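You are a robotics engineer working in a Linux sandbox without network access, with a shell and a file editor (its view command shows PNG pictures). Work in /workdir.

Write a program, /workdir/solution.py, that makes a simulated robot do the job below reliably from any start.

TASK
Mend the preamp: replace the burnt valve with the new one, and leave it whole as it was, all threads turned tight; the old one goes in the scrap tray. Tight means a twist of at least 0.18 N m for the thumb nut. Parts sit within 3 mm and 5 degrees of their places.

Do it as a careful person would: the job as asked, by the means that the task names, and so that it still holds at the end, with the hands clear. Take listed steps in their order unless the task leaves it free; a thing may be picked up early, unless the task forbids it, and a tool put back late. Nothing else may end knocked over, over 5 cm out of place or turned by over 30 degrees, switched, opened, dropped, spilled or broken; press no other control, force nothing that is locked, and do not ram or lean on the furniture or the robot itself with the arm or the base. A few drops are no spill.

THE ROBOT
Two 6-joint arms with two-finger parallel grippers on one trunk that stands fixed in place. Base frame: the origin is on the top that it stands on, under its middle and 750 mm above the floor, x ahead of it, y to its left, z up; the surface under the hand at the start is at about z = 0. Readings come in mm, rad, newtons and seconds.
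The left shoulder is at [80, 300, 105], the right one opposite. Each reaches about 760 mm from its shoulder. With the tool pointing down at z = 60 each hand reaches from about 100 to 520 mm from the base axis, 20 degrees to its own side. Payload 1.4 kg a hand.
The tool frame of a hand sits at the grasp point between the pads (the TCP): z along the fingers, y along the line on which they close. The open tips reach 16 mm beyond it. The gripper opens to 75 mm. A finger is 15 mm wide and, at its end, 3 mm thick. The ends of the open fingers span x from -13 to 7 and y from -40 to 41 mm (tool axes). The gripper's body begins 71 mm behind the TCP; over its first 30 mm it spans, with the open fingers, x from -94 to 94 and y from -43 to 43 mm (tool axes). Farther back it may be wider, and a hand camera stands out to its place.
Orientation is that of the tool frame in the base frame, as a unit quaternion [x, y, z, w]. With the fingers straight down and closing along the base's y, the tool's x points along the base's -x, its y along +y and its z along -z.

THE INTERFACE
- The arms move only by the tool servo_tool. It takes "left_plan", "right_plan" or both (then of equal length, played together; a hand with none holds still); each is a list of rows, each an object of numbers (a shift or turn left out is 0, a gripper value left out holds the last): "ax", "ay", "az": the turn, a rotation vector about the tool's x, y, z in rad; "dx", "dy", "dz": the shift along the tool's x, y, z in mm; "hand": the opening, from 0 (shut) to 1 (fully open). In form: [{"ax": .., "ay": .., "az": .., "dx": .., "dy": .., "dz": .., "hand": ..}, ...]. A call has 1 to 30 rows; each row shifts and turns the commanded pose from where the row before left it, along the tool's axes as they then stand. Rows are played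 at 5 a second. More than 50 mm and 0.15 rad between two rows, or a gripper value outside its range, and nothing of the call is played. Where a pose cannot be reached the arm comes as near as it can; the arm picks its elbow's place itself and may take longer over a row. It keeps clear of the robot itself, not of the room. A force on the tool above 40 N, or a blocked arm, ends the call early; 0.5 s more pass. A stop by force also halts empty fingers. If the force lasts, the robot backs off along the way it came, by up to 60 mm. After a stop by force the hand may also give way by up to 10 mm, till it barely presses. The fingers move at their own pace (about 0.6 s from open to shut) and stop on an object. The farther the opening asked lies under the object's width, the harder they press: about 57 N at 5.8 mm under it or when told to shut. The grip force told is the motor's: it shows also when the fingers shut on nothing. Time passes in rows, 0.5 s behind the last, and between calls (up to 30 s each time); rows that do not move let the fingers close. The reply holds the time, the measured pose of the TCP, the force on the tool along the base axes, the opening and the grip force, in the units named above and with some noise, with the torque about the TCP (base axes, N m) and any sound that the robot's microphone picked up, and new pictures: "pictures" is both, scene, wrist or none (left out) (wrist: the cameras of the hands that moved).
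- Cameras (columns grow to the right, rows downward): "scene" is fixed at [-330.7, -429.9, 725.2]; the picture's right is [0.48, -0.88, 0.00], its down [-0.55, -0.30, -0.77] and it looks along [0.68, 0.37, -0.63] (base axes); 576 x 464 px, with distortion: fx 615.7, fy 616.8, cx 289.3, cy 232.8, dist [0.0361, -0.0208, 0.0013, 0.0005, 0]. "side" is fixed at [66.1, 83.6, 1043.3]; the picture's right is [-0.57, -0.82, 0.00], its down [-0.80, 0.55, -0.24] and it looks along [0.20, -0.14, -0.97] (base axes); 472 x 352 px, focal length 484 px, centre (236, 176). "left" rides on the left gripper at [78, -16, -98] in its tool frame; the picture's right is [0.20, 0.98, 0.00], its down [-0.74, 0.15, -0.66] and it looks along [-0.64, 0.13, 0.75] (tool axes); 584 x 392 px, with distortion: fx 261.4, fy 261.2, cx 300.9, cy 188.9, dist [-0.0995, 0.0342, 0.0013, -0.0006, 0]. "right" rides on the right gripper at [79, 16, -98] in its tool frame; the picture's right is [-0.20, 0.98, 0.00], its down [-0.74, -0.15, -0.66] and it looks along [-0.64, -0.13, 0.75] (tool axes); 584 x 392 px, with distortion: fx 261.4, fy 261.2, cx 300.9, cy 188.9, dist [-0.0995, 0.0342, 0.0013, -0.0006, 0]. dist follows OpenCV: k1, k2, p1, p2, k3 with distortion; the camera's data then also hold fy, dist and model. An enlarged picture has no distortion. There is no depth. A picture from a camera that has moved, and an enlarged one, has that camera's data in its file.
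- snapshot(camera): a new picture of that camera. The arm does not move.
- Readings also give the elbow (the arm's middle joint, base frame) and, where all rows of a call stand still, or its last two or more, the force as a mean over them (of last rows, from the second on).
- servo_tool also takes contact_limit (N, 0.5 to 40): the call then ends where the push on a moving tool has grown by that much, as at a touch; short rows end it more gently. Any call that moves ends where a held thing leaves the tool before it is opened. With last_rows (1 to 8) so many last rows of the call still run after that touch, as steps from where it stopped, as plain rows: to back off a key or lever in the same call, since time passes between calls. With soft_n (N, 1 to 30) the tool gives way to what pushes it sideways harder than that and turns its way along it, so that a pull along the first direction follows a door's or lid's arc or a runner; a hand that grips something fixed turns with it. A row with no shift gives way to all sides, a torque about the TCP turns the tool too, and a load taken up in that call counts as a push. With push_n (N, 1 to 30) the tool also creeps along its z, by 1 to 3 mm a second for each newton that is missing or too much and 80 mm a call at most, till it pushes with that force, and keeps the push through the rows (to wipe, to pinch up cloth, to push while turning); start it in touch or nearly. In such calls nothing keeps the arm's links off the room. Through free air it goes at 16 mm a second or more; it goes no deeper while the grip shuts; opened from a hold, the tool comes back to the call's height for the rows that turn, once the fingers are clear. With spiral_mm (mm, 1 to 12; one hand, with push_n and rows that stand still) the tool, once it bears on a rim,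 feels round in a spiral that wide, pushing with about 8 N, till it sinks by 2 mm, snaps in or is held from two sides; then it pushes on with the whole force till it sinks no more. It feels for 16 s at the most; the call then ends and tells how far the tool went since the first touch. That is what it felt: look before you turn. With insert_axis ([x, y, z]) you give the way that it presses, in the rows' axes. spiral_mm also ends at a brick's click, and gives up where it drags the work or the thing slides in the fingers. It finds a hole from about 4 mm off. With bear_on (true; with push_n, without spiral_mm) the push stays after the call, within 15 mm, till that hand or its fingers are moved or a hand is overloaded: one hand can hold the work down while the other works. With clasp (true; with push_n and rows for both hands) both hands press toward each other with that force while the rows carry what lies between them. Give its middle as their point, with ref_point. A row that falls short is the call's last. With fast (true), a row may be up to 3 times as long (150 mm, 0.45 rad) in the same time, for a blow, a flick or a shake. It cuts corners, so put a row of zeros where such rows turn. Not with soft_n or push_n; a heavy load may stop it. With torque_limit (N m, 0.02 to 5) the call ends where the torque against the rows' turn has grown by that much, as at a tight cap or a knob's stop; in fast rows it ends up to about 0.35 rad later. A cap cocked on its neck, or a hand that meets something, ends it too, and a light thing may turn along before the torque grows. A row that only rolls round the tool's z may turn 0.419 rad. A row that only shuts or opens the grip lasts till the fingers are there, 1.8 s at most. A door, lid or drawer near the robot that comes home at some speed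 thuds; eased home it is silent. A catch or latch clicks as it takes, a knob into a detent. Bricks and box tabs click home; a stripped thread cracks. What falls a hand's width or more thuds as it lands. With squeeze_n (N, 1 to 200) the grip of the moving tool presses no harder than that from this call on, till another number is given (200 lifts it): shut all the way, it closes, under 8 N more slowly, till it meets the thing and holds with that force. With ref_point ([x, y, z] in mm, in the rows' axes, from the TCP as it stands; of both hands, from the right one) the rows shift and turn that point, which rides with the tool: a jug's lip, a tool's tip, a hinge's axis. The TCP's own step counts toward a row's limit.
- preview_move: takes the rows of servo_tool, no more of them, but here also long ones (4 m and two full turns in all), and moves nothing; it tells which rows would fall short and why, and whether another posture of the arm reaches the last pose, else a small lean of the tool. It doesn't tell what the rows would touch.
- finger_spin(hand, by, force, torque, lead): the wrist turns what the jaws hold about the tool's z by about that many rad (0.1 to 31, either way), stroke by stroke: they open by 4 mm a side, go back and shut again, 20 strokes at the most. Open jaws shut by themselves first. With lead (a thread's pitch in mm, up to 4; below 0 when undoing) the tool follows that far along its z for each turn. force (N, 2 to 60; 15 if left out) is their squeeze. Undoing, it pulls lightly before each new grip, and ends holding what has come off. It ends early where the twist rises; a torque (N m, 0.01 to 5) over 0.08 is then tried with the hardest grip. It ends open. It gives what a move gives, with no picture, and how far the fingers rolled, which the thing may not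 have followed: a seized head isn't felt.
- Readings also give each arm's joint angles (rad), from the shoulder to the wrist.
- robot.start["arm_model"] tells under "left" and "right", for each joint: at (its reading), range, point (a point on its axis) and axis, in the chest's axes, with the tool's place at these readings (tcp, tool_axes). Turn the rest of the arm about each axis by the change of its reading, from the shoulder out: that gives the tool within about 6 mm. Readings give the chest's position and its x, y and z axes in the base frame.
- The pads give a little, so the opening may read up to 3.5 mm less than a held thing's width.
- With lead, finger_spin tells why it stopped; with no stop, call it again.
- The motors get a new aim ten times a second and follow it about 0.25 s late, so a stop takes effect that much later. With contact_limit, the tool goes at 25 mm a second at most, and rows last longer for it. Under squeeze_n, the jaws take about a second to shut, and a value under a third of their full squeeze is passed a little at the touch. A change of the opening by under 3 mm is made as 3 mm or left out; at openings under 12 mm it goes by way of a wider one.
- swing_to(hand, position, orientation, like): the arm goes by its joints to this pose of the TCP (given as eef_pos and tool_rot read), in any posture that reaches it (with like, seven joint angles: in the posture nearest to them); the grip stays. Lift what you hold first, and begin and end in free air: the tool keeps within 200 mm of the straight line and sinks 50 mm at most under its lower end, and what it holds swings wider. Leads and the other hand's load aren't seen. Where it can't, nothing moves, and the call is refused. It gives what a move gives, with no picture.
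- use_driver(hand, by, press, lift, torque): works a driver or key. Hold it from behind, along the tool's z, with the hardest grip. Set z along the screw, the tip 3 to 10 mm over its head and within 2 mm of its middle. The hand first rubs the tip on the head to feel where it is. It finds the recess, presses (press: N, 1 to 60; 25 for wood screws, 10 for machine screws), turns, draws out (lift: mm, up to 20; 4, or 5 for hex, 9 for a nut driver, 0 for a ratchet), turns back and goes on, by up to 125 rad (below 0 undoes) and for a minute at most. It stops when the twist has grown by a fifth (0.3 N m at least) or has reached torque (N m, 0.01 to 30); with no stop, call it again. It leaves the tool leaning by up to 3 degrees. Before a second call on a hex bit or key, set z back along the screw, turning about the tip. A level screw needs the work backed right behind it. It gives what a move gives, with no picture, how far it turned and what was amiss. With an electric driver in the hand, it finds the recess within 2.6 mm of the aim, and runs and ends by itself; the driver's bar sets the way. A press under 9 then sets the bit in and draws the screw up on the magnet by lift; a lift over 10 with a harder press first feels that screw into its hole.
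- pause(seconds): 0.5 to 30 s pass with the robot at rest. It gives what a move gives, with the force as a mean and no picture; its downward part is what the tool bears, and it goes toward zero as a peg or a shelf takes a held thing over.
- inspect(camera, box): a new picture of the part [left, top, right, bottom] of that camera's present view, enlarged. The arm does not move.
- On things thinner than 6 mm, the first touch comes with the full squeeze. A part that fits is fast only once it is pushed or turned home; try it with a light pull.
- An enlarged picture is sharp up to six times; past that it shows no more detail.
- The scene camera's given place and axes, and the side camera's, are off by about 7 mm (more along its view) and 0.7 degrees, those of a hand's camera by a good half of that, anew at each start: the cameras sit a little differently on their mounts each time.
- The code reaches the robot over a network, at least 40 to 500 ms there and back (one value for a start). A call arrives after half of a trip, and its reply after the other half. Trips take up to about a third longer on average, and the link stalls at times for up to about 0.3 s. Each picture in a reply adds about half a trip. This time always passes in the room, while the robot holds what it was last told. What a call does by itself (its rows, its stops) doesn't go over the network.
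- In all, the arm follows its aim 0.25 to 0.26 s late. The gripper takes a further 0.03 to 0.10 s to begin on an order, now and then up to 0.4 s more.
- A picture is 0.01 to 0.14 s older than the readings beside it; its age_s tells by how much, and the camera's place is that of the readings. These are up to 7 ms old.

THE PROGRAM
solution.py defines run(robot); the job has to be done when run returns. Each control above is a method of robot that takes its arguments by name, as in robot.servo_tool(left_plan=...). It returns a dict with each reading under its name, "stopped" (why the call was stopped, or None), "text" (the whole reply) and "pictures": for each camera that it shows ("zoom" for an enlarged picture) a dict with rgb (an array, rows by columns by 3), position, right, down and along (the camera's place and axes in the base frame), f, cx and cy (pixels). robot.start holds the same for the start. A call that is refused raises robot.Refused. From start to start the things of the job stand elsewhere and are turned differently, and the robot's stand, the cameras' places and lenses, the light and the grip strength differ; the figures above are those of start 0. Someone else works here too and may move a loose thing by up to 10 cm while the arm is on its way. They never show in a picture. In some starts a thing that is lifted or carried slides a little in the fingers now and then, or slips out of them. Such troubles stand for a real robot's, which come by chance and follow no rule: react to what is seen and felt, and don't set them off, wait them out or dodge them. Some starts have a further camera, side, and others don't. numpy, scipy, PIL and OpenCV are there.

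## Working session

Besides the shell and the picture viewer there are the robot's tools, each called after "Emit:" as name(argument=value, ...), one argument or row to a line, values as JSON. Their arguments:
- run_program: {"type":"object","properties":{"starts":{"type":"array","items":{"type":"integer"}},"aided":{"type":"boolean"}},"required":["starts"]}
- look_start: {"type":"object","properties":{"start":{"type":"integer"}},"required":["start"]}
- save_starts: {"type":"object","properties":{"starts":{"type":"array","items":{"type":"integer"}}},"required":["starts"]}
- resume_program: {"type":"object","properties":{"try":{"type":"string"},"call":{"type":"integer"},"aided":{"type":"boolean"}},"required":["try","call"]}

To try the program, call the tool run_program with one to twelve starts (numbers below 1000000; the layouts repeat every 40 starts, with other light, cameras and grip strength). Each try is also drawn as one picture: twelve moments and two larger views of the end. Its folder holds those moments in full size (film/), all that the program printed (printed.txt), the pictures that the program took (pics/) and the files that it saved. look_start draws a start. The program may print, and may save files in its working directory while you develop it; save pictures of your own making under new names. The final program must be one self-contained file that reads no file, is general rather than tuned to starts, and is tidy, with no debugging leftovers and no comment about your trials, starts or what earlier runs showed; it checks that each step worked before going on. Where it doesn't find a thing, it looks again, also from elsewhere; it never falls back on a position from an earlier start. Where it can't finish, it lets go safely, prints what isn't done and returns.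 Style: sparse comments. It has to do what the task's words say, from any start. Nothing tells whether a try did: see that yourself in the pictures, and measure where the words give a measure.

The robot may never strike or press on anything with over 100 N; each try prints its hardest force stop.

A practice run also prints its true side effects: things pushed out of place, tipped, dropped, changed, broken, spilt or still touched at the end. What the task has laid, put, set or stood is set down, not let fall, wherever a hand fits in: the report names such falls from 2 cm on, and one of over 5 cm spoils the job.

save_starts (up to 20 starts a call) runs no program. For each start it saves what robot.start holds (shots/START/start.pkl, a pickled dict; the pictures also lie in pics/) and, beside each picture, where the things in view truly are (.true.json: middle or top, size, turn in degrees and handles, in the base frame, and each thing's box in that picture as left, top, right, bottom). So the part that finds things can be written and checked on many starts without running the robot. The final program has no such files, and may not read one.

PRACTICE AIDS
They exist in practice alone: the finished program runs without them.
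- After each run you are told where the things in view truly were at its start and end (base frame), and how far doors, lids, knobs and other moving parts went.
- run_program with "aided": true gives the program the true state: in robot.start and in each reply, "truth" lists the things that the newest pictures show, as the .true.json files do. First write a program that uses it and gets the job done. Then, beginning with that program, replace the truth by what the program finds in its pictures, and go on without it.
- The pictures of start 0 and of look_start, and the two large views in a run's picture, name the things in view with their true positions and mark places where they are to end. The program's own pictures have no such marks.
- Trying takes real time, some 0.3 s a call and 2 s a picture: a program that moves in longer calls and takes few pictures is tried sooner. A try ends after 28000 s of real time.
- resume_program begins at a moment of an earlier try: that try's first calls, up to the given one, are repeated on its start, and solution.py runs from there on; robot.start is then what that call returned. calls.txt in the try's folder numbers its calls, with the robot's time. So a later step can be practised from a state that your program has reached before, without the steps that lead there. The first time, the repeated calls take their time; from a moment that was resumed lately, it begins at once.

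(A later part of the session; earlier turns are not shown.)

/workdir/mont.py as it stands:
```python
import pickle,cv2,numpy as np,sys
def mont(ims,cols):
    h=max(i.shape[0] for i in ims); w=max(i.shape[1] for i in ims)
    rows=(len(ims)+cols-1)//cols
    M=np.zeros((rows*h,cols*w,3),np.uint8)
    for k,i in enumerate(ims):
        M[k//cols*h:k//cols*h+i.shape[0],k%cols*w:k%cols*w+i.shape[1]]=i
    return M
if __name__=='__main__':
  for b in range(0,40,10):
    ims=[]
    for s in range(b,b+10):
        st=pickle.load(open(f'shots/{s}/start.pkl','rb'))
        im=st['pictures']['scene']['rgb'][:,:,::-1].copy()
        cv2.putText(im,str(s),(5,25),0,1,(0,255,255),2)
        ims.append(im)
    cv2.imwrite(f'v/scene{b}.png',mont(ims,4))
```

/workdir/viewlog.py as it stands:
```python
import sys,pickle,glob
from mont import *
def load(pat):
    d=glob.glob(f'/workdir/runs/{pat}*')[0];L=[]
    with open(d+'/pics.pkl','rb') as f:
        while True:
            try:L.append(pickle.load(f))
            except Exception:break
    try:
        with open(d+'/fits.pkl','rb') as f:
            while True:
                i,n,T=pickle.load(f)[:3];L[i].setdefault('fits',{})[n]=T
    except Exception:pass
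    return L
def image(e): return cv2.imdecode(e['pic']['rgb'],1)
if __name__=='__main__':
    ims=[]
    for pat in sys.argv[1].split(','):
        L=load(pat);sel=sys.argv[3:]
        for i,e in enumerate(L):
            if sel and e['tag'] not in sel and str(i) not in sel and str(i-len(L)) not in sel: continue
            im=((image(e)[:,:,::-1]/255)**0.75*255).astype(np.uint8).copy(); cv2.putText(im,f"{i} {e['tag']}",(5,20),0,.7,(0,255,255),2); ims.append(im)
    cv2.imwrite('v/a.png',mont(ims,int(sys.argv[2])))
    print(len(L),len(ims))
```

```bash
cd /workdir; grep -l "holder" runs/*/log.txt; python3 - <<'E'
import viewlog,cv2,numpy as np
from mont import mont
L=viewlog.load('009_start8');print([(i,e['tag']) for i,e in enumerate(L)])
ids=[i for i,e in enumerate(L) if e['tag'] in('pre','grip','up')]
ims=[viewlog.image(L[i])[:,:,::-1] for i in ids]
ims=[((im/255)**.75*255).astype(np.uint8) for im in ims]
cv2.imwrite('v/a.png',mont([ims[i] for i in (1,2,3,5)],2))
E
```

```text
runs/009_start8/log.txt
runs/010_start13/log.txt
runs/010_start2/log.txt
runs/010_start22/log.txt
runs/010_start8/log.txt
runs/011_start2/log.txt
runs/011_start22/log.txt
runs/011_start8/log.txt
[(0, ''), (1, ''), (2, 'survey'), (3, 'tray'), (4, 'tray'), (5, 'tray'), (6, 'lsurvey'), (7, 'lsurvey'), (8, 'h'), (9, 'h'), (10, 'h'), (11, 'h'), (12, 'h'), (13, 'h'), (14, 'h'), (15, 'h'), (16, 'pre'), (17, 'pre'), (18, 'at'), (19, 'at'), (20, 'grip'), (21, 'grip'), (22, 'up'), (23, 'up'), (24, 'show'), (25, 'show'), (26, 'show'), (27, 'show'), (28, 'show')]
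```

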